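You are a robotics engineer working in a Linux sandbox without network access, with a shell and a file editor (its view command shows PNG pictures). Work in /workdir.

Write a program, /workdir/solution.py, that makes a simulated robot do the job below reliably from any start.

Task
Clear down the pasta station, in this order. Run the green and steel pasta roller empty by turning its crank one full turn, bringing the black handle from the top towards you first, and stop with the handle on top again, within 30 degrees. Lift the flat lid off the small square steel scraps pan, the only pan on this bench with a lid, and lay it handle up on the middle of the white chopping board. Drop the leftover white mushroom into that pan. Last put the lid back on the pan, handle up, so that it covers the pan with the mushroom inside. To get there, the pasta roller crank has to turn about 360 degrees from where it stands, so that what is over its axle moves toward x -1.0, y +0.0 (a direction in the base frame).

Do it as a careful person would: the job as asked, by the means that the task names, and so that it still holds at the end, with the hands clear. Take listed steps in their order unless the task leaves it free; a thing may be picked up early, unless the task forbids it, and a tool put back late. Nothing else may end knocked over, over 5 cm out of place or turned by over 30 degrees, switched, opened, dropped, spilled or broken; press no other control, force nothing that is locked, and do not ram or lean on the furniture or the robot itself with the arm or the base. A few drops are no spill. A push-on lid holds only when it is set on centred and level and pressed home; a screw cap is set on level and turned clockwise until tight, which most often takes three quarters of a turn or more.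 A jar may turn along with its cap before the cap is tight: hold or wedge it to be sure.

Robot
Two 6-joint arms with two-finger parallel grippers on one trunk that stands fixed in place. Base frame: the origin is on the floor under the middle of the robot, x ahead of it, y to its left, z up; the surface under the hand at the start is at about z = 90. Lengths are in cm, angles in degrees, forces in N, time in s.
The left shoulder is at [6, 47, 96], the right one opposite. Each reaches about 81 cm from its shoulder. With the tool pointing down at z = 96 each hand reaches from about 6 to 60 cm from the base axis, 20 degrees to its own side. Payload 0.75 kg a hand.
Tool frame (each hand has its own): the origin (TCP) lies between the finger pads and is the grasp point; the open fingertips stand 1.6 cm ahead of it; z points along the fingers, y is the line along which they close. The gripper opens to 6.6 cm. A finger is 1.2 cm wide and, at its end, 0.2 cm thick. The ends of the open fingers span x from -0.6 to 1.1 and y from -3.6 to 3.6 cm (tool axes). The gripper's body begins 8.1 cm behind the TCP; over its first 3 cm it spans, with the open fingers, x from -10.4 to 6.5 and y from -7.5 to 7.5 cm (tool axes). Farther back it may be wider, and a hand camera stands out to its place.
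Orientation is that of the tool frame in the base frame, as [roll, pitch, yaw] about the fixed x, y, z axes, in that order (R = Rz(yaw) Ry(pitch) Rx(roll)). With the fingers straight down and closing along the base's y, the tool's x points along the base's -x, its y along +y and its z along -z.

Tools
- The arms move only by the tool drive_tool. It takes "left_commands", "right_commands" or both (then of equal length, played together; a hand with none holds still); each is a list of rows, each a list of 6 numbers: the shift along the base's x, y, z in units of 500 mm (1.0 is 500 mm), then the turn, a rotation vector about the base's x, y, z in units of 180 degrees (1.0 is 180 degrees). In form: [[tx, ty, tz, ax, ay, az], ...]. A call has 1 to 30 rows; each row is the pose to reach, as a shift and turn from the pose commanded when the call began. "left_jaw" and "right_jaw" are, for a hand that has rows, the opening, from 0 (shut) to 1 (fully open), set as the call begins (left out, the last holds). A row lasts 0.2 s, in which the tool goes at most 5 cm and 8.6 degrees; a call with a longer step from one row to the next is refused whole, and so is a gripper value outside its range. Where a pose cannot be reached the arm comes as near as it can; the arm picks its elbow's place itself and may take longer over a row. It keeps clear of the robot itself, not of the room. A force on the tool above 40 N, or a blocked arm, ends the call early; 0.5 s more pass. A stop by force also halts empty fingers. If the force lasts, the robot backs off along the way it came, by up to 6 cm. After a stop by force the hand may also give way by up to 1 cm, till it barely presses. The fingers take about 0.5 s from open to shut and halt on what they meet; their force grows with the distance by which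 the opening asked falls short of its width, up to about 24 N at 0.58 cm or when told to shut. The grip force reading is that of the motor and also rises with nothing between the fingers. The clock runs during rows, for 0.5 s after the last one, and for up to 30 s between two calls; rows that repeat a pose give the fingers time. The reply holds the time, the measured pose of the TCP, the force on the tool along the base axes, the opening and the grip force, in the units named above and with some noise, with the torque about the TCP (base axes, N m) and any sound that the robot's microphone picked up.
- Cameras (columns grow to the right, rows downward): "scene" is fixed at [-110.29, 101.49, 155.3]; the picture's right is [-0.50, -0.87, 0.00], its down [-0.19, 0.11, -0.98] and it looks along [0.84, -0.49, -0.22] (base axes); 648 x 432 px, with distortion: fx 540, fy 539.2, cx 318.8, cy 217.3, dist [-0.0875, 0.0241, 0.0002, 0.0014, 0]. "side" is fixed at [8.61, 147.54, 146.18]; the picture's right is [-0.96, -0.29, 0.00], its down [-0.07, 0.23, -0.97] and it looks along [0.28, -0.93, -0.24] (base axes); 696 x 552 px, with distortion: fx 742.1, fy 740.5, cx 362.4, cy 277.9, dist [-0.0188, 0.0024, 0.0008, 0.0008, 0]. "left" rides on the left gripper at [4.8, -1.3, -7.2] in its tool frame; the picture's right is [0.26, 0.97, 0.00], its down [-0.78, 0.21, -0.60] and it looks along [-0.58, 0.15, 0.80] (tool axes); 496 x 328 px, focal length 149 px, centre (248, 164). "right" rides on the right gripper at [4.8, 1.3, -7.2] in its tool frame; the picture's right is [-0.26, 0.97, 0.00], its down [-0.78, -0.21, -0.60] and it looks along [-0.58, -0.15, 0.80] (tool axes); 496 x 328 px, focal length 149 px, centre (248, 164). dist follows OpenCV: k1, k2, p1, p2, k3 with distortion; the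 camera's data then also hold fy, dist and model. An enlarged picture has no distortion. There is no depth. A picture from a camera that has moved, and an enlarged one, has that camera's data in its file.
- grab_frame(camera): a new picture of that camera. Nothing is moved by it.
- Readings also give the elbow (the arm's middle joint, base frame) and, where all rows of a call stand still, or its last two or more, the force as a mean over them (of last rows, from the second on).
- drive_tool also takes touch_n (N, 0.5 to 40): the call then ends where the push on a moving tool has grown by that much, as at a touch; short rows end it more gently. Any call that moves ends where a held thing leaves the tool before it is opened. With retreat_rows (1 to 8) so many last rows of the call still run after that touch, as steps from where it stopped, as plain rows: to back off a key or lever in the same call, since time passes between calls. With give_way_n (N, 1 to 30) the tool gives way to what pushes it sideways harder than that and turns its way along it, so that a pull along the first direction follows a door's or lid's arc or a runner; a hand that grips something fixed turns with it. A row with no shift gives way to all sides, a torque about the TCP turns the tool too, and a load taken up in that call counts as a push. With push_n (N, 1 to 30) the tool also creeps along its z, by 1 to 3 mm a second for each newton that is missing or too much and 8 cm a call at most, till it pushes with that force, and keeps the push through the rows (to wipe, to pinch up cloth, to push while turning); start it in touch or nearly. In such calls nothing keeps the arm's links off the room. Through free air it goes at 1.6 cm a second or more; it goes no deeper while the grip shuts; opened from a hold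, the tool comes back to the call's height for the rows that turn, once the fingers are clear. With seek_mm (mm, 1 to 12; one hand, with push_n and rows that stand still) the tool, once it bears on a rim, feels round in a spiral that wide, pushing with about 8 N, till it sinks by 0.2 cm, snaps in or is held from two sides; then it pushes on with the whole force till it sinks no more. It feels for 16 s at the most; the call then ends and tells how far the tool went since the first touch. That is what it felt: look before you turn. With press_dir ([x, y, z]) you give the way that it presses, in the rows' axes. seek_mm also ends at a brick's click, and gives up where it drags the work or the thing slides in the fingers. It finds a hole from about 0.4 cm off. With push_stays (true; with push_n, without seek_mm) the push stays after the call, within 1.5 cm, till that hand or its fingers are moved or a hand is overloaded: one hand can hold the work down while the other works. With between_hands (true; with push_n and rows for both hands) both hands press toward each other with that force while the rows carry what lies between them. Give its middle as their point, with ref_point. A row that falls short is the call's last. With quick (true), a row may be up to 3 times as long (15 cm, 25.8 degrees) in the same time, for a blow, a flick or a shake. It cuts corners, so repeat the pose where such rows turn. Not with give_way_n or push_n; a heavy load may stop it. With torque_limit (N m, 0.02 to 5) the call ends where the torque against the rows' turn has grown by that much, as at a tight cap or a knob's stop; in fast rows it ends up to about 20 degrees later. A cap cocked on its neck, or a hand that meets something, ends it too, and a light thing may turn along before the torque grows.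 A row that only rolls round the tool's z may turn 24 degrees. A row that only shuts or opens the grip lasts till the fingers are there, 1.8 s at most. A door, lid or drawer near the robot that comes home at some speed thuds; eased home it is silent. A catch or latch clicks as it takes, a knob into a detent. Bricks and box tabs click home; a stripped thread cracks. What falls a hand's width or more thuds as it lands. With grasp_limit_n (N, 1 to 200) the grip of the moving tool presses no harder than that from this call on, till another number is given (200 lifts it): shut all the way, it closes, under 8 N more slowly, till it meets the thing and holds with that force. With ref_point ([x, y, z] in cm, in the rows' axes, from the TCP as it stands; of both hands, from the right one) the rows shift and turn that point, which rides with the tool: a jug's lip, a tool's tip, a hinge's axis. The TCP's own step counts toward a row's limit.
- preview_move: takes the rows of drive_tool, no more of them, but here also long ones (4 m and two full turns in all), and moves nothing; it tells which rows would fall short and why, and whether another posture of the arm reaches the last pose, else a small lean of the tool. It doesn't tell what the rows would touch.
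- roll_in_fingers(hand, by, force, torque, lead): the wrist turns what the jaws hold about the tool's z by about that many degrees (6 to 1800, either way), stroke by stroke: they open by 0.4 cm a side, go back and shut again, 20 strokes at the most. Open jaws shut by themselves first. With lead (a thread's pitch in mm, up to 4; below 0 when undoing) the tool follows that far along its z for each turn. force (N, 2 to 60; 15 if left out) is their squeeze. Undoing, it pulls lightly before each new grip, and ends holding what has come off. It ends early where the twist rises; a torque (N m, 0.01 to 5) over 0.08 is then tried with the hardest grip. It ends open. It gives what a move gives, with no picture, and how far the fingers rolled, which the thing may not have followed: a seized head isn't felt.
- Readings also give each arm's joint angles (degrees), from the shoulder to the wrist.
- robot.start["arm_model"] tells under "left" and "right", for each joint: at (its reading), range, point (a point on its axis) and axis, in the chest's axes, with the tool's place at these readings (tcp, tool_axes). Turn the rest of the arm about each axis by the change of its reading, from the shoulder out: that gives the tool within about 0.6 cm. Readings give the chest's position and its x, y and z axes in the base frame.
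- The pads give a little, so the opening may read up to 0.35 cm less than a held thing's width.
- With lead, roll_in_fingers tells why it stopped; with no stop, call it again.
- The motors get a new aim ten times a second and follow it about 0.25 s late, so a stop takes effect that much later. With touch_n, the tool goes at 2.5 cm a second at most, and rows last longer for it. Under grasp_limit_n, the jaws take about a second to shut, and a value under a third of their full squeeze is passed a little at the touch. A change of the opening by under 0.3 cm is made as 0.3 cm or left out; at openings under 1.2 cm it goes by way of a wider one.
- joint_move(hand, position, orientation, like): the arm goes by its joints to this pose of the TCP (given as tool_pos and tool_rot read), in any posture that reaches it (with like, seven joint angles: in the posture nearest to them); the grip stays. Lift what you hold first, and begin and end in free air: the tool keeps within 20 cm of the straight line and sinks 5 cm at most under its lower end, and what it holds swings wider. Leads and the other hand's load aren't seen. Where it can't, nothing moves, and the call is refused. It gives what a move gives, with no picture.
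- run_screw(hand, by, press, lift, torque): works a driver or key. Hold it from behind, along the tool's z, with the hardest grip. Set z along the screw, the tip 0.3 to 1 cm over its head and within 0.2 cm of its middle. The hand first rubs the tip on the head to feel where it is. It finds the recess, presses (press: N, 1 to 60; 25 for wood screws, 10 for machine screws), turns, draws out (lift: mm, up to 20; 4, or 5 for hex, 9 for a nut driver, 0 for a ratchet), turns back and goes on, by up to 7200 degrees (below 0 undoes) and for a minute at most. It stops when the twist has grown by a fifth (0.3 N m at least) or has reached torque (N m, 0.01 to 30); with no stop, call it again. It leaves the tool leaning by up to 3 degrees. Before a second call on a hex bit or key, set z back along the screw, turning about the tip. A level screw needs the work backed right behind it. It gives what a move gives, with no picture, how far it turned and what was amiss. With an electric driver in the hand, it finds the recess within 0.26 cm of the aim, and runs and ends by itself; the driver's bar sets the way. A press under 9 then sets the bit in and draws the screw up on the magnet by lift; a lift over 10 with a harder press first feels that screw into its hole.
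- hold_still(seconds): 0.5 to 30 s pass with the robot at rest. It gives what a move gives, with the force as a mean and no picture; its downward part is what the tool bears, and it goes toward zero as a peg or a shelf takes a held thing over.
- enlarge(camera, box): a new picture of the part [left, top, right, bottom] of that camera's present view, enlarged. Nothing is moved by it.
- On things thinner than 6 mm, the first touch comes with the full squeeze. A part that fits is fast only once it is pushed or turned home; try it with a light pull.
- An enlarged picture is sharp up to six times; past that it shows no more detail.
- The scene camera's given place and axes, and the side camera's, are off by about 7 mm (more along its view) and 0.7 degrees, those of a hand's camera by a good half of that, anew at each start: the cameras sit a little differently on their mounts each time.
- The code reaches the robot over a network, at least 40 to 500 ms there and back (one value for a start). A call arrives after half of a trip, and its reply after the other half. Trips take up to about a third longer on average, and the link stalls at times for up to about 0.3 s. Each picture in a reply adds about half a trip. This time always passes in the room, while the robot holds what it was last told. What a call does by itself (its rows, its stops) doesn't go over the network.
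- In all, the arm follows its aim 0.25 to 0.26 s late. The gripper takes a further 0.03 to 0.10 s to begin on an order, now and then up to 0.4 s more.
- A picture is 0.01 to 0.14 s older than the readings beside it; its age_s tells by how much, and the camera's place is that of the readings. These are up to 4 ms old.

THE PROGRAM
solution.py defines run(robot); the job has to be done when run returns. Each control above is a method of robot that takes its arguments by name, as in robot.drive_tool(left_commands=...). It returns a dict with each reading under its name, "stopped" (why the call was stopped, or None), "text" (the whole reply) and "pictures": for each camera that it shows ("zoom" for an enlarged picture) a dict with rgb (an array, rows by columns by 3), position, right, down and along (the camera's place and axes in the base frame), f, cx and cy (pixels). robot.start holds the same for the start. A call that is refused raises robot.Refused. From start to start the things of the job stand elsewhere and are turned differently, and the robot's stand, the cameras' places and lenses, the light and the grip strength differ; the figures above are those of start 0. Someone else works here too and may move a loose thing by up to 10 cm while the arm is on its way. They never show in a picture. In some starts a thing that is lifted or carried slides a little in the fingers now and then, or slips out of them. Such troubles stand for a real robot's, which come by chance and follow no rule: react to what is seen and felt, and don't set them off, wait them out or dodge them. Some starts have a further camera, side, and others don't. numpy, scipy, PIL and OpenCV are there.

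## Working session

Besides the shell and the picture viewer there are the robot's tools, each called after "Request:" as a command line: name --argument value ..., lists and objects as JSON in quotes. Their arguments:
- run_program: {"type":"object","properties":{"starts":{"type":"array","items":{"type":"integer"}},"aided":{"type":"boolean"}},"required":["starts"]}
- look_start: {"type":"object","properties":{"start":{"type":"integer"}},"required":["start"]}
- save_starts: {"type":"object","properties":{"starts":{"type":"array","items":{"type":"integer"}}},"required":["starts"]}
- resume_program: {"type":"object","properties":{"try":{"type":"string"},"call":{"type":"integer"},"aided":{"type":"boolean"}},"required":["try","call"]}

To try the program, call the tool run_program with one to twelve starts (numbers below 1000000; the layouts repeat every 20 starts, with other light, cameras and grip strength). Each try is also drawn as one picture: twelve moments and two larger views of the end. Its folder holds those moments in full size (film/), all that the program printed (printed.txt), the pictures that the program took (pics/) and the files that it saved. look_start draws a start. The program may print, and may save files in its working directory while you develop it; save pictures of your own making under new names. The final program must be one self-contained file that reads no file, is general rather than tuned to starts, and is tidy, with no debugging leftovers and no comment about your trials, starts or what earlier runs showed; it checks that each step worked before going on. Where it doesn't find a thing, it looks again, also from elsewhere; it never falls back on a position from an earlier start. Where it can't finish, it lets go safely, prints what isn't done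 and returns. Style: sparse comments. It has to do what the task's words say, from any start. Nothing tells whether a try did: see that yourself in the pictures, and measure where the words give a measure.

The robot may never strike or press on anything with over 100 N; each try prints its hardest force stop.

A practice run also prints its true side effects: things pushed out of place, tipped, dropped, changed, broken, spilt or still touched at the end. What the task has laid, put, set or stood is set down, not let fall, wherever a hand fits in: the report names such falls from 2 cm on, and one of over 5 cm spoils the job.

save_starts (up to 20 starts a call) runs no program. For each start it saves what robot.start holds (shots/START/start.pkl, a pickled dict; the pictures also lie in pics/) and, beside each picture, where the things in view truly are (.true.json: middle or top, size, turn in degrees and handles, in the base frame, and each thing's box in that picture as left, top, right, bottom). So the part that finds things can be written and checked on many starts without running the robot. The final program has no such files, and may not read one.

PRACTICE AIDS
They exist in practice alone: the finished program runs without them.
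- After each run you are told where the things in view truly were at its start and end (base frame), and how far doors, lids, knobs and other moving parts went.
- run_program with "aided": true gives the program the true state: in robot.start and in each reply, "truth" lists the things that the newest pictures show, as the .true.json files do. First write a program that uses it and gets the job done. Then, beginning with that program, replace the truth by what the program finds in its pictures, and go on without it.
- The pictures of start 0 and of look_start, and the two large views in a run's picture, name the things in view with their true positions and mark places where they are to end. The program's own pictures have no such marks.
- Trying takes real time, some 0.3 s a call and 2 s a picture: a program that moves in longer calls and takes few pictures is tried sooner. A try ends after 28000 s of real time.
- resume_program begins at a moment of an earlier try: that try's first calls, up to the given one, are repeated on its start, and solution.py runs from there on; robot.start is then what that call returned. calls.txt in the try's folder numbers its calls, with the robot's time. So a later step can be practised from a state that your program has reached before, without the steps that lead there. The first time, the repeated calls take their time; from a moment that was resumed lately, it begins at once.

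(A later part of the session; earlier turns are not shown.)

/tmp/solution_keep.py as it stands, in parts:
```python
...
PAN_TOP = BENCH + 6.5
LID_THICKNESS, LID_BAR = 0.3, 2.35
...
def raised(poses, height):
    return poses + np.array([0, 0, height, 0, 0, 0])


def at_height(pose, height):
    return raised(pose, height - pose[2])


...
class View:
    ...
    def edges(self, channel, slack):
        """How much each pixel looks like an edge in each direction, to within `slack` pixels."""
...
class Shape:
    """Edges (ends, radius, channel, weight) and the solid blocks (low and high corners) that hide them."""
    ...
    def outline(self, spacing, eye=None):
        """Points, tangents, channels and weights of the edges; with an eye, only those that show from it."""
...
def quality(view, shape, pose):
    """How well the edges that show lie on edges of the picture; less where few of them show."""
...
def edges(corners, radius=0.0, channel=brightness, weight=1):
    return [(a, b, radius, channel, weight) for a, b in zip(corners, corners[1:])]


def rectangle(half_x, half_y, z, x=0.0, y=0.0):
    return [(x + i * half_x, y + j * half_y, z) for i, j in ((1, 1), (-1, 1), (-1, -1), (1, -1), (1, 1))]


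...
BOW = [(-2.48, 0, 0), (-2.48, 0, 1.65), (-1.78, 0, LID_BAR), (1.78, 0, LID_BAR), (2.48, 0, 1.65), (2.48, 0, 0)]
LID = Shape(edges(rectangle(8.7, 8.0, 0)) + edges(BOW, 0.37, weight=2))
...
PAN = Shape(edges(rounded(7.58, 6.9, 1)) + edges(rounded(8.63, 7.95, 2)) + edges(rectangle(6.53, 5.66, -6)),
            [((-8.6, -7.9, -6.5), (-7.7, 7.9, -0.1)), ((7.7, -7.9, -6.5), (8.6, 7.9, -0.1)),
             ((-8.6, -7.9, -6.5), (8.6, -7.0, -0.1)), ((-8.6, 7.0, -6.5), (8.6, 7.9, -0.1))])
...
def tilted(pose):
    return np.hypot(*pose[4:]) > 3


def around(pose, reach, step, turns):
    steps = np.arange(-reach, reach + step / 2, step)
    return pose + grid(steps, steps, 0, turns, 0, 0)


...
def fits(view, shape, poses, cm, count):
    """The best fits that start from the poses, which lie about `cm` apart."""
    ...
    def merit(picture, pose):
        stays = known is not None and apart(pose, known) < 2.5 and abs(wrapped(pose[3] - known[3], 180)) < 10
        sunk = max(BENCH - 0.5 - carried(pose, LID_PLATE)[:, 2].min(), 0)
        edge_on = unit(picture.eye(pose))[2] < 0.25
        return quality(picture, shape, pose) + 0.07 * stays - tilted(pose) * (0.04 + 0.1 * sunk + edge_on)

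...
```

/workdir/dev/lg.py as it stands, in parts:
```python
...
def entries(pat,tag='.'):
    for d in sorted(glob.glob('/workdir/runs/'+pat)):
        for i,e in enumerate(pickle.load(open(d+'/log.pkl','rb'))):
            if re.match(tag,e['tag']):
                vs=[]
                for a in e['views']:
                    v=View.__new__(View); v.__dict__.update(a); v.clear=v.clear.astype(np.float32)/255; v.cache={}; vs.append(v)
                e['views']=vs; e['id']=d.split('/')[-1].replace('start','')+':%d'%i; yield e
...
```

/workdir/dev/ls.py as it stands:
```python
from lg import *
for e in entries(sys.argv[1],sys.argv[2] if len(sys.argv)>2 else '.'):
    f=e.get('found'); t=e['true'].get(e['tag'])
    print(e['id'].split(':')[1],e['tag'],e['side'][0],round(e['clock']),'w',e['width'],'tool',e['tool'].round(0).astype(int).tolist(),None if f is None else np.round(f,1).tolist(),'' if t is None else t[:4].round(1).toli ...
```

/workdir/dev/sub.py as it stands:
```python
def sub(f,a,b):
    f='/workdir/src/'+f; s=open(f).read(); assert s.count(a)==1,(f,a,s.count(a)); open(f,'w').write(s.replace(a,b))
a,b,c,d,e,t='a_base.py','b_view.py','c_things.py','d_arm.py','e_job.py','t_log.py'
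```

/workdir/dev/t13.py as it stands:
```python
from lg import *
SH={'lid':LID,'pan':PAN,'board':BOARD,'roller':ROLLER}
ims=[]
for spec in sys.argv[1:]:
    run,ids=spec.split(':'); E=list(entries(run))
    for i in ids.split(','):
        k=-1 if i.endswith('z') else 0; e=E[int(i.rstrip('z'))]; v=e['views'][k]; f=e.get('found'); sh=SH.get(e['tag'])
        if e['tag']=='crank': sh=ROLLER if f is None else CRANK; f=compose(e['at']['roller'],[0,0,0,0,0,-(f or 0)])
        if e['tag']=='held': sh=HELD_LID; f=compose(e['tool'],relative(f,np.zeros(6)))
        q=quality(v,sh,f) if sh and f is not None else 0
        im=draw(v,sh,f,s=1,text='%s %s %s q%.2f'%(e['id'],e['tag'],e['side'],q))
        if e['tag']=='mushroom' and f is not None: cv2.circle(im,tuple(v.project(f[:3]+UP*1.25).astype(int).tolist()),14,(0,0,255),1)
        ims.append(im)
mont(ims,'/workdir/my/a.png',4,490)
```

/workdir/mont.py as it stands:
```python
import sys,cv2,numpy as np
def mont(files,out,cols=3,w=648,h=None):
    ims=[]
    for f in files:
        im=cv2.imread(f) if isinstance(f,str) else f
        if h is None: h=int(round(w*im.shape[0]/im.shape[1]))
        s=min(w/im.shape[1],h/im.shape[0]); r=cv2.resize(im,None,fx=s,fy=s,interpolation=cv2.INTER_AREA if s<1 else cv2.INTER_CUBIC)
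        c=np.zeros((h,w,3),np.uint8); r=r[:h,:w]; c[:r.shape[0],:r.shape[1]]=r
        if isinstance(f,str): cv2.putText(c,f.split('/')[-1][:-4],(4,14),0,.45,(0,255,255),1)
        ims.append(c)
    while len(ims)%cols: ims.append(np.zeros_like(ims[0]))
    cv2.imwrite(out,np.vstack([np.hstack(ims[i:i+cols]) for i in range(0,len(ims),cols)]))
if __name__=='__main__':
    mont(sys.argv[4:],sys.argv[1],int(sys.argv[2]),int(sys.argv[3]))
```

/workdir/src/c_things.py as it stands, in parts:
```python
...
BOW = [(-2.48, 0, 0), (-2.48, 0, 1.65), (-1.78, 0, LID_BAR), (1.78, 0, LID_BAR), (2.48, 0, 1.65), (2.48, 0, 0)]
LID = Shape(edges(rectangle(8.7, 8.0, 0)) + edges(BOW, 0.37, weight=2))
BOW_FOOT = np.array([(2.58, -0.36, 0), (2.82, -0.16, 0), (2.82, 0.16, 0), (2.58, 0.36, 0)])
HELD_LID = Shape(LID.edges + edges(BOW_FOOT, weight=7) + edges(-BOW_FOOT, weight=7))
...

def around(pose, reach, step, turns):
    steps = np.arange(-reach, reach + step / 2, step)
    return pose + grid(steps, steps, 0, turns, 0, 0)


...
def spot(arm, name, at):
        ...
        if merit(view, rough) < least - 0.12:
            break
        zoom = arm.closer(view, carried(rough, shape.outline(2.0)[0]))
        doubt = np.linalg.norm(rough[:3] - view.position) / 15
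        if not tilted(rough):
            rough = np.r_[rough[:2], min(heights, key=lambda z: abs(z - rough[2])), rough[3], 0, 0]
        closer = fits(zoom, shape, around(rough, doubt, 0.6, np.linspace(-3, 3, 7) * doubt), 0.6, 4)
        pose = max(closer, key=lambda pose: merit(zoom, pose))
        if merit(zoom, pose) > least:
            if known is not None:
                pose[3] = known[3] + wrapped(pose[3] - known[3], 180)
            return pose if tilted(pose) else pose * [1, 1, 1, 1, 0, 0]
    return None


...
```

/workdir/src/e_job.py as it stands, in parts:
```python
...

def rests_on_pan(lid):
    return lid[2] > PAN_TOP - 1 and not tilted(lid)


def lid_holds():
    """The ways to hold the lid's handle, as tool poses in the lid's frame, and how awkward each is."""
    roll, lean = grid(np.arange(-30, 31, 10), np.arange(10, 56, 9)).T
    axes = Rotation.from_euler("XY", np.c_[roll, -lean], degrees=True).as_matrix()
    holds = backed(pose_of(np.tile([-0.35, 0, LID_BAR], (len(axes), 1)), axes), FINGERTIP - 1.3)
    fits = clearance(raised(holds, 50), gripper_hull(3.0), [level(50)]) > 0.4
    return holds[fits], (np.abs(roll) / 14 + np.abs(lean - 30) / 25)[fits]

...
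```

Request:
run_program --starts '[55,50,65,49,61,62,66,67,68,70]'

```text
start 55: the program ran to its end; ended at 498 s after 264 calls; force stops 0; side effects: none; picture: runs/028_start55/film.png
truly, at the start (base frame, cm): pasta roller crank middle [58.5, 36.9, 108.9], turned to 0.0 degrees (shut 0.0, open 360.0); sixth-size lid middle [48.0, 9.0, 98.1], turned 0.0 degrees; white prep board middle [46.0, -20.0, 90.6], turned 90.0 degrees; mushroom middle [41.2, 33.9, 91.5], turned 145.0 degrees; sixth-size pan middle [48.0, 9.0, 93.2], turned 0.0 degrees; pizza base middle [44.0, -50.0, 90.3], turned 0.0 degrees; ramekin of garlic oil middle [37.0, -68.0, 92.0], turned 0.0 degrees; measuring jug middle [43.0, -80.0, 97.2], turned 90.0 degrees; front pasta roll middle [54.3, 52.0, 101.5], turned to 0.0 degrees (shut 0.0, open 360.0); washed lettuce heart middle [67.2, -46.0, 92.4], turned 30.0 degrees; washed lettuce heart middle [67.3, -55.1, 92.4], turned 15.0 degrees; third-size pan middle [67.0, -55.0, 93.2], turned 90.0 degrees
truly, at the end (base frame, cm): pasta roller crank middle [58.5, 36.9, 108.9], turned to 360.0 degrees (shut 0.0, open 360.0); sixth-size lid middle [48.3, 9.1, 98.1], turned 2.0 degrees; white prep board middle [46.0, -20.0, 90.6], turned 90.0 degrees; mushroom middle [48.9, 9.7, 91.9], turned 142.0 degrees; sixth-size pan middle [48.0, 9.0, 93.2], turned 0.0 degrees; front pasta roll middle [54.3, 52.0, 101.5], turned to -360.0 degrees (shut 0.0, open 360.0); pizza base middle [44.0, -50.0, 90.3], turned 0.0 degrees
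truly, parts that move: pasta roller crank turns from 0 (shut) to 360 (open) degrees: 0 at the start, -0.7 to 360 on the way, 360 at the end; front pasta roll turns from 0 (shut) to 360 (open) degrees: 0 at the start, -360 to 0.7 on the way, -360 at the end; back pasta roll turns from 0 (shut) to 360 (open) degrees: 0 at the start, -0.7 to 360 on the way, 360 at the end; stand mixer speed dial turns from 0 (shut) to 120 (open) degrees: 0 at the start, 0 to 0 on the way, 0 at the end; stand mixer head turns from 0 (shut) to 50 (open) degrees: 0 at the start, 0 to 0 on the way, 0 at the end; stand mixer beater turns from 0 (shut) to 180 (open) degrees: 0 at the start, 0 to 0 on the way, 0 at the end
  5 mushroom l not seen
  6 mushroom l not seen
  24 mushroom l not seen
  grip failed left 2.0 4.95 326.6
  28 pan l now [47.9  9.  97.3  0.   0.   0. ] 3

start 50: the program ran to its end; ended at 437 s after 250 calls; force stops 0; side effects: none; picture: runs/028_start50/film.png
truly, at the start (base frame, cm): pasta roller crank middle [58.5, 36.9, 108.9], turned to 0.0 degrees (shut 0.0, open 360.0); sixth-size lid middle [48.0, 9.0, 98.1], turned 0.0 degrees; white prep board middle [46.0, -20.0, 90.6], turned 90.0 degrees; mushroom middle [52.0, 29.5, 91.5], turned -35.0 degrees; sixth-size pan middle [48.0, 9.0, 93.2], turned 0.0 degrees; pizza base middle [44.0, -50.0, 90.3], turned 0.0 degrees; ramekin of garlic oil middle [37.0, -68.0, 92.0], turned 0.0 degrees; measuring jug middle [43.0, -80.0, 97.2], turned 90.0 degrees; front pasta roll middle [54.3, 52.0, 101.5], turned to 0.0 degrees (shut 0.0, open 360.0); washed lettuce heart middle [67.2, -46.0, 92.4], turned 30.0 degrees; washed lettuce heart middle [67.3, -55.1, 92.4], turned 15.0 degrees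; third-size pan middle [67.0, -55.0, 93.2], turned 90.0 degrees
truly, at the end (base frame, cm): pasta roller crank middle [58.5, 36.9, 108.9], turned to 360.1 degrees (shut 0.0, open 360.0); sixth-size lid middle [47.8, 9.1, 98.1], turned 1.0 degrees; white prep board middle [46.0, -20.0, 90.6], turned 90.0 degrees; mushroom middle [49.0, 8.5, 91.9], turned -128.0 degrees; sixth-size pan middle [48.0, 9.0, 93.2], turned 0.0 degrees; front pasta roll middle [54.3, 52.0, 101.5], turned to -360.1 degrees (shut 0.0, open 360.0); pizza base middle [44.0, -50.0, 90.3], turned 0.0 degrees
truly, parts that move: pasta roller crank turns from 0 (shut) to 360 (open) degrees: 0 at the start, 0 to 360.1 on the way, 360.1 at the end; front pasta roll turns from 0 (shut) to 360 (open) degrees: 0 at the start, -360.1 to 0 on the way, -360.1 at the end; back pasta roll turns from 0 (shut) to 360 (open) degrees: 0 at the start, 0 to 360.1 on the way, 360.1 at the end; stand mixer speed dial turns from 0 (shut) to 120 (open) degrees: 0 at the start, 0 to 0 on the way, 0 at the end; stand mixer head turns from 0 (shut) to 50 (open) degrees: 0 at the start, 0 to 0 on the way, 0 at the end; stand mixer beater turns from 0 (shut) to 180 (open) degrees: 0 at the start, 0 to 0 on the way, 0 at the end
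  STOP 275.8 stopped in row 10 (left hand): the held thing left the tool; the commanded pose is now the measured one
  22 mushroom l not seen
  26 pan l not seen

start 65: the program ran to its end; ended at 471 s after 262 calls; force stops 0; side effects: none; picture: runs/028_start65/film.png
truly, at the start (base frame, cm): pasta roller crank middle [58.5, 36.9, 108.9], turned to 0.0 degrees (shut 0.0, open 360.0); sixth-size lid middle [48.0, 9.0, 98.1], turned 0.0 degrees; white prep board middle [46.0, -20.0, 90.6], turned 90.0 degrees; mushroom middle [47.0, 38.2, 91.5], turned 107.0 degrees; sixth-size pan middle [48.0, 9.0, 93.2], turned 0.0 degrees; pizza base middle [44.0, -50.0, 90.3], turned 0.0 degrees; ramekin of garlic oil middle [37.0, -68.0, 92.0], turned 0.0 degrees; measuring jug middle [43.0, -80.0, 97.2], turned 90.0 degrees; front pasta roll middle [54.3, 52.0, 101.5], turned to 0.0 degrees (shut 0.0, open 360.0); washed lettuce heart middle [67.2, -46.0, 92.4], turned 30.0 degrees; washed lettuce heart middle [67.3, -55.1, 92.4], turned 15.0 degrees; third-size pan middle [67.0, -55.0, 93.2], turned 90.0 degrees
truly, at the end (base frame, cm): pasta roller crank middle [58.7, 36.9, 108.9], turned to 358.7 degrees (shut 0.0, open 360.0); sixth-size lid middle [48.2, 9.0, 98.1], turned 0.0 degrees; white prep board middle [46.0, -20.0, 90.6], turned 90.0 degrees; mushroom middle [48.4, 8.9, 91.9], turned 111.0 degrees; sixth-size pan middle [48.0, 9.0, 93.2], turned 0.0 degrees; front pasta roll middle [54.3, 52.0, 101.5], turned to -358.7 degrees (shut 0.0, open 360.0); pizza base middle [44.0, -50.0, 90.3], turned 0.0 degrees; back pasta roll middle [58.5, 52.0, 101.5], turned to 358.7 degrees (shut 0.0, open 360.0)
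truly, parts that move: pasta roller crank turns from 0 (shut) to 360 (open) degrees: 0 at the start, -0.4 to 358.7 on the way, 358.7 at the end; front pasta roll turns from 0 (shut) to 360 (open) degrees: 0 at the start, -358.7 to 0.4 on the way, -358.7 at the end; back pasta roll turns from 0 (shut) to 360 (open) degrees: 0 at the start, -0.4 to 358.7 on the way, 358.7 at the end; stand mixer speed dial turns from 0 (shut) to 120 (open) degrees: 0 at the start, 0 to 0 on the way, 0 at the end; stand mixer head turns from 0 (shut) to 50 (open) degrees: 0 at the start, 0 to 0 on the way, 0 at the end; stand mixer beater turns from 0 (shut) to 180 (open) degrees: 0 at the start, 0 to 0 on the way, 0 at the end; bakery bench fourth drawer slides from 0 (shut) to 361 (open) mm: 0 at the start, 0 to 0 on the way, 0 at the end
  grip failed left 2.0 5.04 300.5
  grip failed left 2.0 1.55 303.6
  22 mushroom l not seen
  grip failed left 2.0 4.97 340.9

start 49: the program ran to its end; ended at 385 s after 213 calls; force stops 0; side effects: none; picture: runs/028_start49/film.png
truly, at the start (base frame, cm): pasta roller crank middle [58.5, 36.9, 108.9], turned to 0.0 degrees (shut 0.0, open 360.0); sixth-size lid middle [48.0, 9.0, 98.1], turned 0.0 degrees; white prep board middle [46.0, -20.0, 90.6], turned 90.0 degrees; mushroom middle [47.7, 29.2, 91.5], turned -168.0 degrees; sixth-size pan middle [48.0, 9.0, 93.2], turned 0.0 degrees; pizza base middle [44.0, -50.0, 90.3], turned 0.0 degrees; ramekin of garlic oil middle [37.0, -68.0, 92.0], turned 0.0 degrees; measuring jug middle [43.0, -80.0, 97.2], turned 90.0 degrees; washed lettuce heart middle [67.2, -46.0, 92.4], turned 30.0 degrees; front pasta roll middle [54.3, 52.0, 101.5], turned to 0.0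 degrees (shut 0.0, open 360.0); washed lettuce heart middle [67.3, -55.1, 92.4], turned 15.0 degrees; third-size pan middle [67.0, -55.0, 93.2], turned 90.0 degrees
truly, at the end (base frame, cm): pasta roller crank middle [58.5, 36.9, 108.9], turned to 359.7 degrees (shut 0.0, open 360.0); sixth-size lid middle [47.7, 8.9, 98.1], turned 1.0 degrees; white prep board middle [46.0, -20.0, 90.6], turned 90.0 degrees; mushroom middle [49.5, 9.0, 91.9], turned -166.0 degrees; sixth-size pan middle [48.0, 9.0, 93.2], turned 0.0 degrees; front pasta roll middle [54.3, 52.0, 101.5], turned to -359.7 degrees (shut 0.0, open 360.0); pizza base middle [44.0, -50.0, 90.3], turned 0.0 degrees
truly, parts that move: pasta roller crank turns from 0 (shut) to 360 (open) degrees: 0 at the start, 0 to 359.7 on the way, 359.7 at the end; front pasta roll turns from 0 (shut) to 360 (open) degrees: 0 at the start, -359.7 to 0 on the way, -359.7 at the end; back pasta roll turns from 0 (shut) to 360 (open) degrees: 0 at the start, 0 to 359.7 on the way, 359.7 at the end; stand mixer speed dial turns from 0 (shut) to 120 (open) degrees: 0 at the start, 0 to 0 on the way, 0 at the end; stand mixer head turns from 0 (shut) to 50 (open) degrees: 0 at the start, 0 to 0 on the way, 0 at the end; stand mixer beater turns from 0 (shut) to 180 (open) degrees: 0 at the start, 0 to 0 on the way, 0 at the end

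start 61: the program ran to its end; ended at 296 s after 179 calls; force stops 0; side effects: none; picture: runs/028_start61/film.png
truly, at the start (base frame, cm): pasta roller crank middle [58.5, 31.9, 108.9], turned to 0.0 degrees (shut 0.0, open 360.0); sixth-size lid middle [48.0, 4.0, 98.1], turned 0.0 degrees; white prep board middle [46.0, -25.0, 90.6], turned 90.0 degrees; mushroom middle [33.3, 22.3, 91.5], turned 82.0 degrees; sixth-size pan middle [48.0, 4.0, 93.2], turned 0.0 degrees; pizza base middle [44.0, -55.0, 90.3], turned 0.0 degrees; ramekin of garlic oil middle [37.0, -73.0, 92.0], turned 0.0 degrees; front pasta roll middle [54.3, 47.0, 101.5], turned to 0.0 degrees (shut 0.0, open 360.0); washed lettuce heart middle [67.2, -51.0, 92.4], turned 30.0 degrees
truly, at the end (base frame, cm): pasta roller crank middle [58.6, 31.9, 108.9], turned to 359.2 degrees (shut 0.0, open 360.0); sixth-size lid middle [47.5, 3.7, 98.1], turned -1.0 degrees; white prep board middle [46.0, -25.0, 90.6], turned 90.0 degrees; mushroom middle [49.8, 2.0, 91.9], turned 92.0 degrees; sixth-size pan middle [48.0, 4.0, 93.2], turned 0.0 degrees; front pasta roll middle [54.3, 47.0, 101.5], turned to -359.2 degrees (shut 0.0, open 360.0); back pasta roll middle [58.5, 47.0, 101.5], turned to 359.2 degrees (shut 0.0, open 360.0)
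truly, parts that move: pasta roller crank turns from 0 (shut) to 360 (open) degrees: 0 at the start, -0.8 to 359.2 on the way, 359.2 at the end; front pasta roll turns from 0 (shut) to 360 (open) degrees: 0 at the start, -359.2 to 0.8 on the way, -359.2 at the end; back pasta roll turns from 0 (shut) to 360 (open) degrees: 0 at the start, -0.8 to 359.2 on the way, 359.2 at the end; stand mixer speed dial turns from 0 (shut) to 120 (open) degrees: 0 at the start, 0 to 0 on the way, 0 at the end; stand mixer head turns from 0 (shut) to 50 (open) degrees: 0 at the start, 0 to 0 on the way, 0 at the end; stand mixer beater turns from 0 (shut) to 180 (open) degrees: 0 at the start, 0 to 0 on the way, 0 at the end
  5 mushroom l not seen
  6 mushroom l not seen
  7 mushroom l now [33.8 22.4 90.   0.   0.   0. ] 3

start 62: the program ran to its end; ended at 470 s after 241 calls; force stops 1, the hardest at 40 N; side effects: none; picture: runs/028_start62/film.png
truly, at the start (base frame, cm): pasta roller crank middle [63.5, 41.9, 108.9], turned to 0.0 degrees (shut 0.0, open 360.0); sixth-size lid middle [53.0, 14.0, 98.1], turned 0.0 degrees; white prep board middle [51.0, -15.0, 90.6], turned 90.0 degrees; mushroom middle [38.1, 25.5, 91.5], turned 107.0 degrees; sixth-size pan middle [53.0, 14.0, 93.2], turned 0.0 degrees; ramekin of garlic oil middle [42.0, -63.0, 92.0], turned 0.0 degrees; pizza base middle [49.0, -45.0, 90.3], turned 0.0 degrees; measuring jug middle [48.0, -75.0, 97.2], turned 90.0 degrees
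truly, at the end (base frame, cm): pasta roller crank middle [63.6, 41.9, 108.9], turned to 359.3 degrees (shut 0.0, open 360.0); sixth-size lid middle [52.8, 13.8, 98.1], turned 1.0 degrees; white prep board middle [51.0, -15.0, 90.6], turned 90.0 degrees; mushroom middle [55.0, 13.1, 91.9], turned 104.0 degrees; sixth-size pan middle [53.0, 14.0, 93.2], turned 0.0 degrees; pizza base middle [49.0, -45.0, 90.3], turned 0.0 degrees
truly, parts that move: pasta roller crank turns from 0 (shut) to 360 (open) degrees: 0 at the start, -0.7 to 359.3 on the way, 359.3 at the end; front pasta roll turns from 0 (shut) to 360 (open) degrees: 0 at the start, -359.3 to 0.7 on the way, -359.3 at the end; stand mixer speed dial turns from 0 (shut) to 120 (open) degrees: 0 at the start, 0 to 0 on the way, 0 at the end; back pasta roll turns from 0 (shut) to 360 (open) degrees: 0 at the start, -0.7 to 359.3 on the way, 359.3 at the end; stand mixer head turns from 0 (shut) to 50 (open) degrees: 0 at the start, 0 to 0 on the way, 0 at the end; stand mixer beater turns from 0 (shut) to 180 (open) degrees: 0 at the start, 0 to 0 on the way, 0 at the end
  0 roller l not seen
  6 mushroom l not seen
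  7 mushroom l not seen
  STOP 160.6 stopped in row 7 (left hand): the force on the tool passed its limit at 40 N (the readings are from after the stop); the commanded pose is now the mea
  grip failed left 2.0 4.62 338.3

start 66: the program ran to its end; ended at 371 s after 204 calls; force stops 0; side effects: none; picture: runs/028_start66/film.png
truly, at the start (base frame, cm): pasta roller crank middle [58.5, 31.9, 108.9], turned to 0.0 degrees (shut 0.0, open 360.0); sixth-size lid middle [48.0, 4.0, 98.1], turned 0.0 degrees; white prep board middle [46.0, -25.0, 90.6], turned 90.0 degrees; mushroom middle [47.0, 25.1, 91.5], turned 43.0 degrees; sixth-size pan middle [48.0, 4.0, 93.2], turned 0.0 degrees; pizza base middle [44.0, -55.0, 90.3], turned 0.0 degrees; ramekin of garlic oil middle [37.0, -73.0, 92.0], turned 0.0 degrees; front pasta roll middle [54.3, 47.0, 101.5], turned to 0.0 degrees (shut 0.0, open 360.0); washed lettuce heart middle [67.2, -51.0, 92.4], turned 30.0 degrees
truly, at the end (base frame, cm): pasta roller crank middle [58.9, 31.9, 108.9], turned to 356.9 degrees (shut 0.0, open 360.0); sixth-size lid middle [47.4, 3.9, 98.1], turned -1.0 degrees; white prep board middle [46.0, -25.0, 90.6], turned 90.0 degrees; mushroom middle [49.6, 2.1, 91.9], turned 14.0 degrees; sixth-size pan middle [48.0, 4.0, 93.2], turned 0.0 degrees; front pasta roll middle [54.3, 47.0, 101.5], turned to -356.9 degrees (shut 0.0, open 360.0); back pasta roll middle [58.5, 47.0, 101.5], turned to 356.9 degrees (shut 0.0, open 360.0)
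truly, parts that move: pasta roller crank turns from 0 (shut) to 360 (open) degrees: 0 at the start, 0 to 356.9 on the way, 356.9 at the end; front pasta roll turns from 0 (shut) to 360 (open) degrees: 0 at the start, -356.9 to 0 on the way, -356.9 at the end; back pasta roll turns from 0 (shut) to 360 (open) degrees: 0 at the start, 0 to 356.9 on the way, 356.9 at the end; stand mixer speed dial turns from 0 (shut) to 120 (open) degrees: 0 at the start, 0 to 0 on the way, 0 at the end; stand mixer head turns from 0 (shut) to 50 (open) degrees: 0 at the start, 0 to 0 on the way, 0 at the end; stand mixer beater turns from 0 (shut) to 180 (open) degrees: 0 at the start, 0 to 0 on the way, 0 at the end
  18 pan l not seen
  STOP 296.3 stopped in row 9 (right hand): the held thing left the tool; the commanded pose is now the measured one
  26 lid r now [47.9  3.4 96.4 -0.4 -0.   0. ] 2
  27 lid l now [ 47.  -18.8  91.5  89.3   0.   -0. ] 2

start 67: the program ran to its end; ended at 452 s after 220 calls; force stops 0; side effects: none; picture: runs/028_start67/film.png
truly, at the start (base frame, cm): pasta roller crank middle [58.5, 36.9, 108.9], turned to 0.0 degrees (shut 0.0, open 360.0); sixth-size lid middle [48.0, 9.0, 98.1], turned 0.0 degrees; white prep board middle [46.0, -20.0, 90.6], turned 90.0 degrees; mushroom middle [55.0, 23.6, 91.5], turned -91.0 degrees; sixth-size pan middle [48.0, 9.0, 93.2], turned 0.0 degrees; pizza base middle [44.0, -50.0, 90.3], turned 0.0 degrees; ramekin of garlic oil middle [37.0, -68.0, 92.0], turned 0.0 degrees; measuring jug middle [43.0, -80.0, 97.2], turned 90.0 degrees; front pasta roll middle [54.3, 52.0, 101.5], turned to 0.0 degrees (shut 0.0, open 360.0); washed lettuce heart middle [67.2, -46.0, 92.4],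 turned 30.0 degrees; washed lettuce heart middle [67.3, -55.1, 92.4], turned 15.0 degrees; third-size pan middle [67.0, -55.0, 93.2], turned 90.0 degrees
truly, at the end (base frame, cm): pasta roller crank middle [58.4, 36.9, 108.9], turned to 360.7 degrees (shut 0.0, open 360.0); sixth-size lid middle [48.1, 9.0, 98.1], turned 0.0 degrees; white prep board middle [46.0, -20.0, 90.6], turned 90.0 degrees; mushroom middle [49.6, 8.4, 91.9], turned -94.0 degrees; sixth-size pan middle [48.0, 9.0, 93.2], turned 0.0 degrees; front pasta roll middle [54.3, 52.0, 101.5], turned to -360.7 degrees (shut 0.0, open 360.0); pizza base middle [44.0, -50.0, 90.3], turned 0.0 degrees
truly, parts that move: pasta roller crank turns from 0 (shut) to 360 (open) degrees: 0 at the start, -0.2 to 360.7 on the way, 360.7 at the end; front pasta roll turns from 0 (shut) to 360 (open) degrees: 0 at the start, -360.7 to 0.2 on the way, -360.7 at the end; back pasta roll turns from 0 (shut) to 360 (open) degrees: 0 at the start, -0.2 to 360.7 on the way, 360.7 at the end; stand mixer speed dial turns from 0 (shut) to 120 (open) degrees: 0 at the start, 0 to 0 on the way, 0 at the end; stand mixer head turns from 0 (shut) to 50 (open) degrees: 0 at the start, 0 to 0 on the way, 0 at the end; stand mixer beater turns from 0 (shut) to 180 (open) degrees: 0 at the start, 0 to 0 on the way, 0 at the end
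  15 lid r now [ 46.  -17.4  91.4 104.3  -0.   -0. ] 2

start 68: the program ran to its end; ended at 379 s after 220 calls; force stops 0; side effects: none; picture: runs/028_start68/film.png
truly, at the start (base frame, cm): pasta roller crank middle [63.5, 41.9, 108.9], turned to 0.0 degrees (shut 0.0, open 360.0); sixth-size lid middle [53.0, 14.0, 98.1], turned 0.0 degrees; white prep board middle [51.0, -15.0, 90.6], turned 90.0 degrees; mushroom middle [58.1, 28.1, 91.5], turned -59.0 degrees; sixth-size pan middle [53.0, 14.0, 93.2], turned 0.0 degrees; ramekin of garlic oil middle [42.0, -63.0, 92.0], turned 0.0 degrees; pizza base middle [49.0, -45.0, 90.3], turned 0.0 degrees; measuring jug middle [48.0, -75.0, 97.2], turned 90.0 degrees
truly, at the end (base frame, cm): pasta roller crank middle [63.6, 41.9, 108.9], turned to 359.0 degrees (shut 0.0, open 360.0); sixth-size lid middle [52.8, 14.0, 98.1], turned 2.0 degrees; white prep board middle [51.0, -15.0, 90.6], turned 90.0 degrees; mushroom middle [54.1, 13.4, 91.9], turned -48.0 degrees; sixth-size pan middle [53.0, 14.0, 93.2], turned 0.0 degrees; pizza base middle [49.0, -45.0, 90.3], turned 0.0 degrees
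truly, parts that move: pasta roller crank turns from 0 (shut) to 360 (open) degrees: 0 at the start, -1.1 to 359 on the way, 359 at the end; front pasta roll turns from 0 (shut) to 360 (open) degrees: 0 at the start, -359 to 1.1 on the way, -359 at the end; stand mixer speed dial turns from 0 (shut) to 120 (open) degrees: 0 at the start, 0 to 0 on the way, 0 at the end; back pasta roll turns from 0 (shut) to 360 (open) degrees: 0 at the start, -1.1 to 359 on the way, 359 at the end; stand mixer head turns from 0 (shut) to 50 (open) degrees: 0 at the start, 0 to 0 on the way, 0 at the end; stand mixer beater turns from 0 (shut) to 180 (open) degrees: 0 at the start, 0 to 0 on the way, 0 at the end

start 70: the program ran to its end; ended at 441 s after 215 calls; force stops 0; side effects: none; picture: runs/028_start70/film.png
truly, at the start (base frame, cm): pasta roller crank middle [58.5, 36.9, 108.9], turned to 0.0 degrees (shut 0.0, open 360.0); sixth-size lid middle [48.0, 9.0, 98.1], turned 0.0 degrees; white prep board middle [46.0, -20.0, 90.6], turned 90.0 degrees; mushroom middle [52.0, 29.5, 91.5], turned -35.0 degrees; sixth-size pan middle [48.0, 9.0, 93.2], turned 0.0 degrees; pizza base middle [44.0, -50.0, 90.3], turned 0.0 degrees; ramekin of garlic oil middle [37.0, -68.0, 92.0], turned 0.0 degrees; measuring jug middle [43.0, -80.0, 97.2], turned 90.0 degrees; front pasta roll middle [54.3, 52.0, 101.5], turned to 0.0 degrees (shut 0.0, open 360.0); washed lettuce heart middle [67.2, -46.0, 92.4], turned 30.0 degrees; washed lettuce heart middle [67.3, -55.1, 92.4], turned 15.0 degrees; third-size pan middle [67.0, -55.0, 93.2], turned 90.0 degrees
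truly, at the end (base frame, cm): pasta roller crank middle [58.5, 36.9, 108.9], turned to 360.3 degrees (shut 0.0, open 360.0); sixth-size lid middle [47.8, 9.0, 98.1], turned 1.0 degrees; white prep board middle [46.0, -20.0, 90.6], turned 90.0 degrees; sixth-size pan middle [48.0, 9.0, 93.2], turned 0.0 degrees; front pasta roll middle [54.3, 52.0, 101.5], turned to -360.3 degrees (shut 0.0, open 360.0); pizza base middle [44.0, -50.0, 90.3], turned 0.0 degrees
truly, parts that move: pasta roller crank turns from 0 (shut) to 360 (open) degrees: 0 at the start, -1.1 to 360.3 on the way, 360.3 at the end; front pasta roll turns from 0 (shut) to 360 (open) degrees: 0 at the start, -360.3 to 1.1 on the way, -360.3 at the end; back pasta roll turns from 0 (shut) to 360 (open) degrees: 0 at the start, -1.1 to 360.3 on the way, 360.3 at the end; stand mixer speed dial turns from 0 (shut) to 120 (open) degrees: 0 at the start, 0 to 0 on the way, 0 at the end; stand mixer head turns from 0 (shut) to 50 (open) degrees: 0 at the start, 0 to 0 on the way, 0 at the end; stand mixer beater turns from 0 (shut) to 180 (open) degrees: 0 at the start, 0 to 0 on the way, 0 at the end
```

```bash
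cd /workdir/dev; python ls.py 028_start66 | cut -c1-140 | sed -n 22,40p; python ls.py 028_start70 mushroom | tail -1 | cut -c1-140;  python ls.py 028_start55 | cut -c1-140 | sed -n 22,30p; python ls.py 028_start65 mushroom | cut -c1-140; python t13.py 028_start66:26,26z,27,27z 028_start55:22,27 028_start65:20,26
```

```text
21 pan l 264 w 6.6 tool [43, 8, 111, -43, -17, -18] [48.0, 3.9, 96.5, 0.1, -0.0, 0.0] 
22 mushroom l 264 w 6.6 tool [43, 8, 111, -43, -17, -18] [49.6, 1.9, 90.0, 0.0, 0.0, 0.0] 
23 pan r 274 w 6.6 tool [42, -3, 109, 45, 26, -24] [47.8, 3.9, 96.5, -0.2, -0.0, 0.0] 
24 lid r 282 w 6.6 tool [35, -28, 102, -15, 13, -48] [46.0, -24.9, 91.1, -0.9, 0.0, 0.0] 
25 lid r 285 w 6.6 tool [42, -26, 97, -15, 13, -48] [46.0, -24.9, 91.2, -0.6, 0.0, 0.0] 
26 lid r 306 w 6.6 tool [43, -17, 112, 38, 10, -11] [47.9, 3.4, 96.4, -0.4, -0.0, 0.0] 
27 lid l 317 w 6.6 tool [37, 3, 106, -1, 0, -55] [47.0, -18.8, 91.5, 89.3, 0.0, -0.0] 
28 lid l 323 w 6.6 tool [22, 34, 122, -9, -5, -35] [47.0, -18.3, 91.3, 179.1, -0.0, 0.0] 
29 lid r 328 w 6.6 tool [37, -21, 103, -15, 13, -48] [46.8, -17.9, 91.2, -1.1, 0.0, -0.0] 
30 lid r 335 w 6.6 tool [43, -19, 97, -16, 13, -49] [47.1, -17.8, 91.2, -1.0, 0.0, 0.0] 
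31 held r 348 w 0.66 tool [47, 4, 102, -15, 14, -48] [-0.8, -0.0, 2.5, -15.0, 13.6, -48.0] 
32 lid r 366 w 6.56 tool [42, -3, 110, 45, 27, -23] [47.3, 4.0, 96.6, -1.0, -0.0, -0.0] 
23 mushroom l 328 w 6.58 tool [44, 12, 112, -40, -13, -16] [49.2, 8.6, 90.0, 0.0, 0.0, 0.0] 
21 mushroom l 279 w 6.6 tool [36, 35, 104, -14, -4, -19] [40.7, 33.9, 90.0, 0.0, 0.0, 0.0] 
22 mushroom l 283 w 6.6 tool [39, 34, 96, -14, -4, -19] [40.8, 33.8, 90.0, 0.0, 0.0, 0.0] 
23 pan l 301 w 6.59 tool [43, 12, 112, -41, -13, -15] [47.6, 9.3, 97.6, 0.2, -0.0, -0.0] 
24 mushroom l 301 w 6.59 tool [43, 12, 112, -41, -13, -15] None 
25 mushroom l 308 w 6.59 tool [22, 34, 122, -9, -4, -34] [40.5, 33.8, 90.0, 0.0, 0.0, 0.0] 
26 mushroom l 312 w 6.59 tool [36, 35, 104, -14, -4, -19] [40.7, 33.9, 90.0, 0.0, 0.0, 0.0] 
27 mushroom l 315 w 6.59 tool [39, 34, 96, -14, -5, -19] [40.7, 33.9, 90.0, 0.0, 0.0, 0.0] 
28 pan l 336 w 4.03 tool [47, 9, 102, -15, 1, -30] [47.9, 9.0, 97.3, 0.0, 0.0, 0.0] 
29 pan l 349 w 6.6 tool [44, 12, 111, -41, -13, -16] [47.6, 9.3, 97.6, 0.2, -0.0, -0.0] 
4 mushroom l 27 w 6.59 tool [22, 34, 122, -9, -5, -35] [46.5, 37.3, 90.0, 0.0, 0.0, 0.0] 
5 mushroom l 30 w 6.59 tool [26, 52, 127, -21, -21, -44] [46.9, 38.2, 90.0, 0.0, 0.0, 0.0] 
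19 mushroom l 283 w 6.59 tool [38, 36, 102, 12, 10, -39] [46.2, 37.5, 90.0, 0.0, 0.0, 0.0] 
20 mushroom l 289 w 6.59 tool [43, 37, 95, 11, 10, -39] [45.9, 37.4, 90.0, 0.0, 0.0, 0.0] 
22 mushroom l 314 w 6.59 tool [44, 12, 112, -41, -13, -15] None 
23 mushroom l 321 w 6.59 tool [22, 34, 122, -8, -6, -35] [48.2, 38.3, 90.0, 0.0, 0.0, 0.0] 
24 mushroom l 326 w 6.59 tool [40, 36, 102, 12, 9, -39] [48.0, 38.6, 90.0, 0.0, 0.0, 0.0] 
25 mushroom l 329 w 6.59 tool [45, 38, 95, 11, 9, -39] [47.5, 38.4, 90.0, 0.0, 0.0, 0.0] 
28 mushroom l 364 w 6.59 tool [44, 13, 111, -41, -14, -14] [48.6, 8.4, 90.0, 0.0, 0.0, 0.0] 
```

View /workdir/my/a.png

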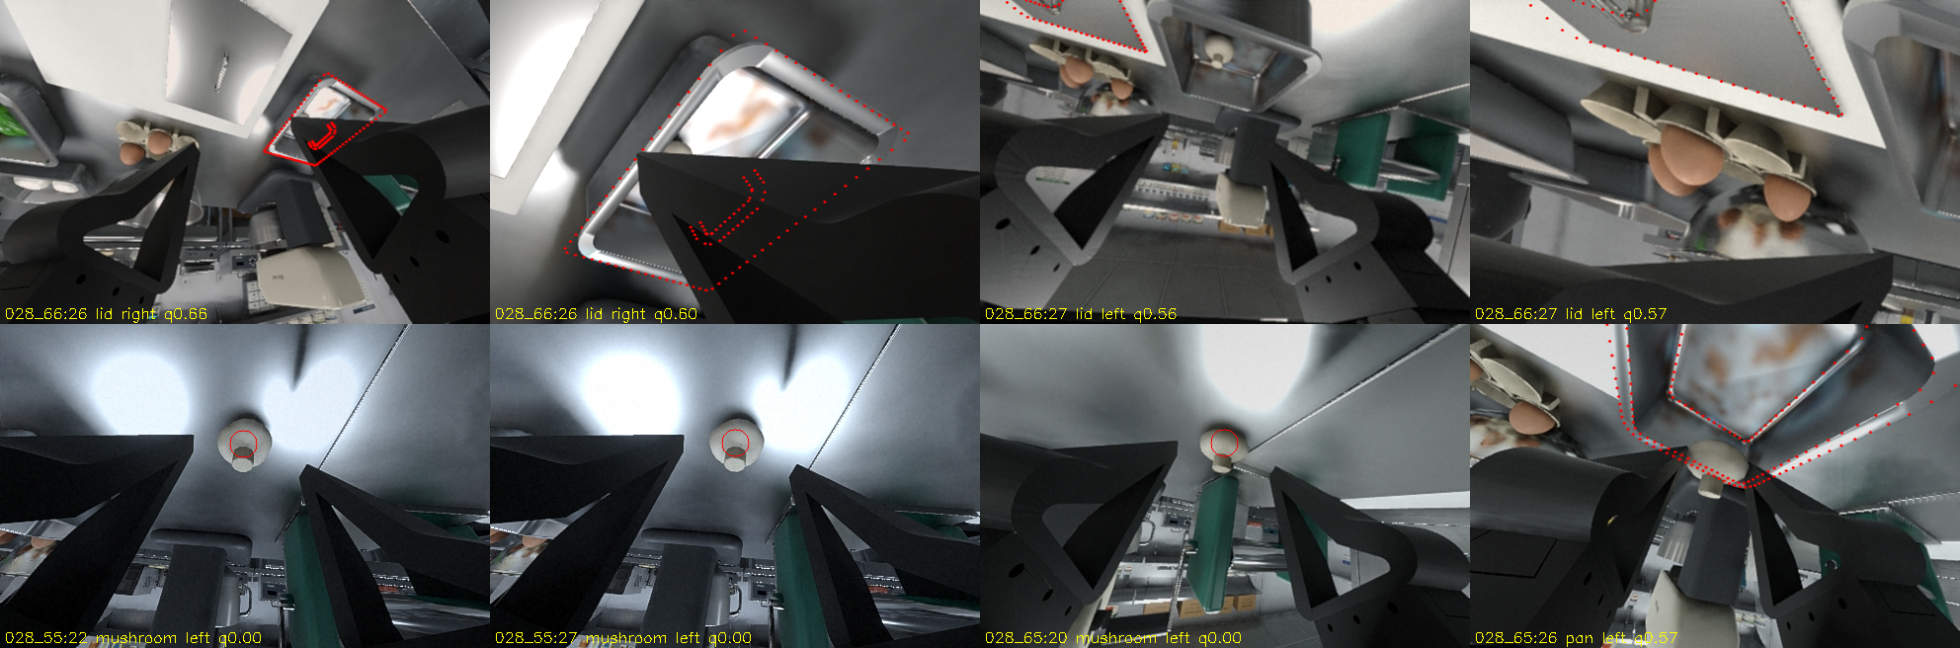

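```bash
cd /workdir/dev && cat > t23.py <<'EOF'
from lg import *
H=Shape(edges(BOW,0.37,weight=2)); T=[];F=[]
for pat in ('026*','028*','024_start53'):
  for e in entries(pat,'lid|pan'):
    f=e['found']
    if f is None: continue
    v=e['views'][-1]
    if e['tag']=='lid': T.append((quality(v,H,f),quality(v,LID,f),quality(e['views'][0],H,f),e['id']))
    elif e['tool'][2]>105:
        p=max(fits(v,LID,around(raised(f,.3),.6,.6,[0,90]),.6,2),key=lambda p:quality(v,LID,p)); F.append((quality(v,H,p),quality(v,LID,p),e['id']))
T.sort(); F.sort(reverse=True)
print(len(T),np.percentile([t[0] for t in T],[1,5,25,50]),np.percentile([t[2] for t in T],[1,5,25,50])); [print('  %.2f %.2f %.2f %s'%t) for t in T[:12]]
print(len(F),np.percentile([t[0] for t in F],[50,75,95]),np.percentile([t[1] for t in F],[50,75,95,100])); [print('  %.2f %.2f %s'%t) for t in F[:6]]
EOF
python t23.py
```

```text
294 [0.26 0.29 0.36 0.43] [0.17 0.27 0.34 0.41]
  0.00 0.60 0.00 028_66:26
  0.04 0.57 0.06 028_66:27
  0.23 0.66 0.54 024_53:10
  0.26 0.40 0.35 026_54:27
  0.26 0.63 0.32 026_50:29
  0.26 0.60 0.47 026_63:19
  0.26 0.50 0.26 026_50:33
  0.28 0.55 0.32 024_53:39
  0.28 0.40 0.35 026_48:12
  0.28 0.39 0.27 028_55:14
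  0.28 0.65 0.23 028_62:32
  0.29 0.57 0.45 026_42:13
59 [0.13 0.2  0.3 ] [0.41 0.44 0.48 0.52]
  0.31 0.46 024_53:37
  0.30 0.48 028_61:21
  0.30 0.43 026_42:29
  0.30 0.44 028_68:27
  0.28 0.47 026_48:22
  0.27 0.44 028_68:22
```

```bash
cd /workdir/dev && cat > t24.py <<'EOF'
from lg import *
H=Shape(edges(BOW,0.37,weight=2)); T=[];F=[]
INNER=Shape(PAN.edges[12+12:],PAN.blocks); RIM=Shape(PAN.edges[:12]+PAN.edges[24:],PAN.blocks)
def sc(v,p): 
    q=lambda S:max(quality(v,S,at_height(p,p[2]-.3)+[0,0,0,a,0,0]) for a in(0,90))
    return quality(v,LID,p),quality(v,H,p),q(PAN),q(RIM)
for pat in ('026*','028*'):
  for e in entries(pat,'lid|pan'):
    f=e['found']
    if f is None: continue
    v=e['views'][-1]
    if e['tag']=='lid':
        if rests_on_pan(f): (F if e['id']=='028_66:26' else T).append(sc(v,f))
    else:
        p=max(fits(v,LID,around(raised(f,.3),.6,.6,[0,90]),.6,2),key=lambda p:quality(v,LID,p)); F.append(sc(v,p))
T=np.array(T);F=np.array(F); P=[0,5,50,95,100]
print(len(T),len(F))
for n,g in (('lid-pan',lambda A:A[:,0]-A[:,2]),('handle',lambda A:A[:,1]),('rim',lambda A:A[:,3]),('handle-rim',lambda A:A[:,1]-A[:,3])):
    print(n,np.percentile(g(T),P),np.percentile(g(F),P))
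EOF
python t24.py
```

```text
119 78
lid-pan [0.29 0.34 0.5  0.66 0.71] [-0.02  0.08  0.18  0.25  0.31]
handle [0.26 0.3  0.49 0.75 0.79] [0.   0.06 0.16 0.3  0.46]
rim [0.01 0.01 0.04 0.17 0.19] [0.05 0.09 0.23 0.36 0.41]
handle-rim [0.24 0.28 0.45 0.71 0.73] [-0.34 -0.22 -0.09  0.15  0.26]
```

```bash
cd /workdir/dev && cat > p3_edit.py <<'EOF'
from sub import *
sub(c,'''LID = Shape(edges(rectangle(8.7, 8.0, 0)) + edges(BOW, 0.37, weight=2))
''','''LID_HANDLE = Shape(edges(BOW, 0.37, weight=2))
LID = Shape(edges(rectangle(8.7, 8.0, 0)) + LID_HANDLE.edges)
''')
sub(e,'''def rests_on_pan(lid):
    return lid[2] > PAN_TOP - 1 and not tilted(lid)


''','')
sub(c,'''def around(pose,''','''def rests_on_pan(lid):
    return lid[2] > PAN_TOP - 1 and not tilted(lid)


def only_open_pan(view, lid):
    """Whether what looks like the lid is the open pan, whose rim has the same outline."""
    pan = raised(lid, -LID_THICKNESS)
    return rests_on_pan(lid) and quality(view, LID_HANDLE, lid) < quality(view, PAN, pan) + 0.1


def around(pose,''')
sub(c,'''        if merit(zoom, pose) > least:
''','''        if merit(zoom, pose) > least and not (name == "lid" and only_open_pan(zoom, pose)):
''')
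EOF
python p3_edit.py && cat > t25.py <<'EOF'
from lg import *
T=[];F=[]
g=lambda v,p:quality(v,LID_HANDLE,p)-quality(v,PAN,raised(p,-.3))
for pat in ('023*','024*','025*','026*','028*'):
  for e in entries(pat,'lid|pan'):
    f=e['found']
    if f is None: continue
    v=e['views'][-1]
    if e['tag']=='lid':
        if rests_on_pan(f): T.append((g(v,f),e['id']))
    elif pat>'025':
        p=max(fits(v,LID,around(raised(f,.3),.6,.6,[0,90]),.6,2),key=lambda p:quality(v,LID,p)); F.append((g(v,p),quality(v,LID,p)))
T.sort(); F=np.array(F)
print(len(T),[('%.2f'%a,b) for a,b in T[:6]]); print(len(F),np.percentile(F[:,0],[50,75,90,95,100]),((F[:,0]>.1)&(F[:,1]>.4)).mean())
EOF
python t25.py
```

```text
241 [('-0.29', '028_66:26'), ('0.11', '024_44:2'), ('0.12', '025_64:2'), ('0.14', '024_39:1'), ('0.16', '023_32:1'), ('0.16', '025_73:2')]
108 [-0.02  0.1   0.17  0.19  0.29] 0.1111111111111111
```

```bash
cd /workdir/dev && python - <<'EOF'
from sub import *
sub(c,'''        if merit(zoom, pose) > least and not (name == "lid" and only_open_pan(zoom, pose)):
''','''        if name == "lid" and known is not None and only_open_pan(zoom, pose):
            continue
        if merit(zoom, pose) > least:
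''')
EOF
cd /workdir && cat src/mk.sh && bash src/mk.sh && python -m pyflakes solution.py 2>&1 | head; wc -l solution.py; awk 'length>120' solution.py | wc -l; head -12 solution.py; grep -n "print\|open(" solution.py; sed -n '/^# The room that each/,/    def crank_stroke/p' solution.py | sed -n 36,200p
```

```text
#!/bin/bash
cd /workdir/src; cat a_base.py b_view.py c_things.py d_arm.py e_job.py "$@" > ../solution.py; python3 -m py_compile ../solution.py
python3.13: No module named pyflakes
1103 solution.py
1
import cv2
import numpy as np
from scipy.spatial.transform import Rotation

# A pose is [x, y, z, yaw, roll, pitch]; a tool pose with no turn has the fingers straight down.
BENCH = 90.0
BOARD_TOP = BENCH + 1.2
PAN_TOP = BENCH + 6.5
LID_THICKNESS, LID_BAR = 0.3, 2.35
CRANK_RADIUS, CRANK_HEIGHT = 9.4, 11.5
CAP_MIDDLE = 1.25
FINGERTIP, FULL_OPENING = 1.6, 6.6
1099:        print(f"Not done: {'; '.join(name for name, _ in steps)} ({trouble}).")
1103:        print(f"Not done: stand clear ({trouble}).")

class Job:
    def __init__(self, robot):
        room = room_axes(View(robot.start["pictures"]["scene"]))
        self.arms = self.left, self.right = Arm(robot, "left", room), Arm(robot, "right", room)
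        self.at, self.unopened, self.lid_end, self.grip_rise = {}, True, None, 0.0

    def boxes(self, *left_out):
        return [level(BENCH - 1)] + [(pose, *box) for name, pose in self.at.items() if name not in left_out
                                     for box in EXTENTS[name]]

    def other(self, arm):
        return self.right if arm is self.left else self.left

    def wait(self, arm):
        arm.travel(leaning(*LOOKOUTS[arm.side][0]), self.boxes())

    def bring(self, arm, goal):
        """Takes one hand to the goal, with the other out of its way."""
        self.wait(self.other(arm))
        arm.travel(goal, self.boxes())

    def note(self, name, pose):
        self.at[name] = at_height(pose, {"pan": PAN_TOP, "board": BOARD_TOP}.get(name, pose[2]))
        if name == "roller":
            self.at["crank"] = pose
        if name == "lid" and self.unopened and rests_on_pan(pose):
            self.at["pan"] = at_height(pose, PAN_TOP)

    def sight(self, name, arm):
        """Looks for a thing from where the hand is, and notes its place if it shows."""
        pose = spot(arm, name, self.at)
        if pose is not None:
            self.note(name, pose)
        return pose is not None

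    def look_down(self, name, arm):
        x, y, z = self.at[name][:3]
        heading = np.degrees(np.arctan2(y - arm.shoulder[1], x - arm.shoulder[0]))
        views = np.array([backed(leaning(x, y, max(z, PAN_TOP), heading, lean), 16) for lean in range(15, 51, 5)])
        self.bring(arm, views[np.minimum(arm.leeway(views), 1).argmax()])
        return self.sight(name, arm)

    def seek(self, name, first):
        """Goes from lookout to lookout till a thing shows where it has shown before, or no lookout is left."""
        before, sightings = [self.at[name]] if name in self.at else [], []
        for arm, lookout in [(arm, place) for arm in (first, self.other(first)) for place in LOOKOUTS[arm.side]]:
            self.bring(arm, leaning(*lookout))
            pose = spot(arm, name, self.at)
            if pose is not None:
                sightings.append(pose)
                if any(apart(pose, other) < 3 for other in before + sightings[:-1]):
                    break
        if sightings:
            self.note(name, sightings[-1])
        return bool(sightings)

    def find(self, name, arm, from_above=False):
        if not (from_above and self.look_down(name, arm) or self.seek(name, arm)):
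            raise Stuck(f"the {name} is nowhere to be seen")

    def approach(self, name, plan, distances):
        """Closes in on a thing, looking again on the way; plan() gives the arm and its grip.

        A thing that won't show from near is in the end taken where the lookouts have just seen it."""
        for looks in (2, 2, 2, 1, 1, 0):
            arm, grip = plan()
            planned = self.at[name]
            hold = relative(planned, grip)
            self.bring(arm, backed(grip, distances[0]))
            for distance in distances[:looks]:
                if distance < distances[0]:
                    arm.settle(backed(compose(self.at[name], hold), distance), 2.0)
                if not self.sight(name, arm) or apart(self.at[name], planned) > 6:
                    self.find(name, arm)
                    break
                if np.abs((self.at[name] - planned) / [2.5, 2.5, 1.5, 20, 12, 12]).max() > 1:
                    break
            else:
                return arm, hold

    def survey(self):
        for name in ("roller", "lid", "mushroom"):
            self.find(name, self.left)
        self.find("board", self.right)

    def crank_stroke(self, angle):
```

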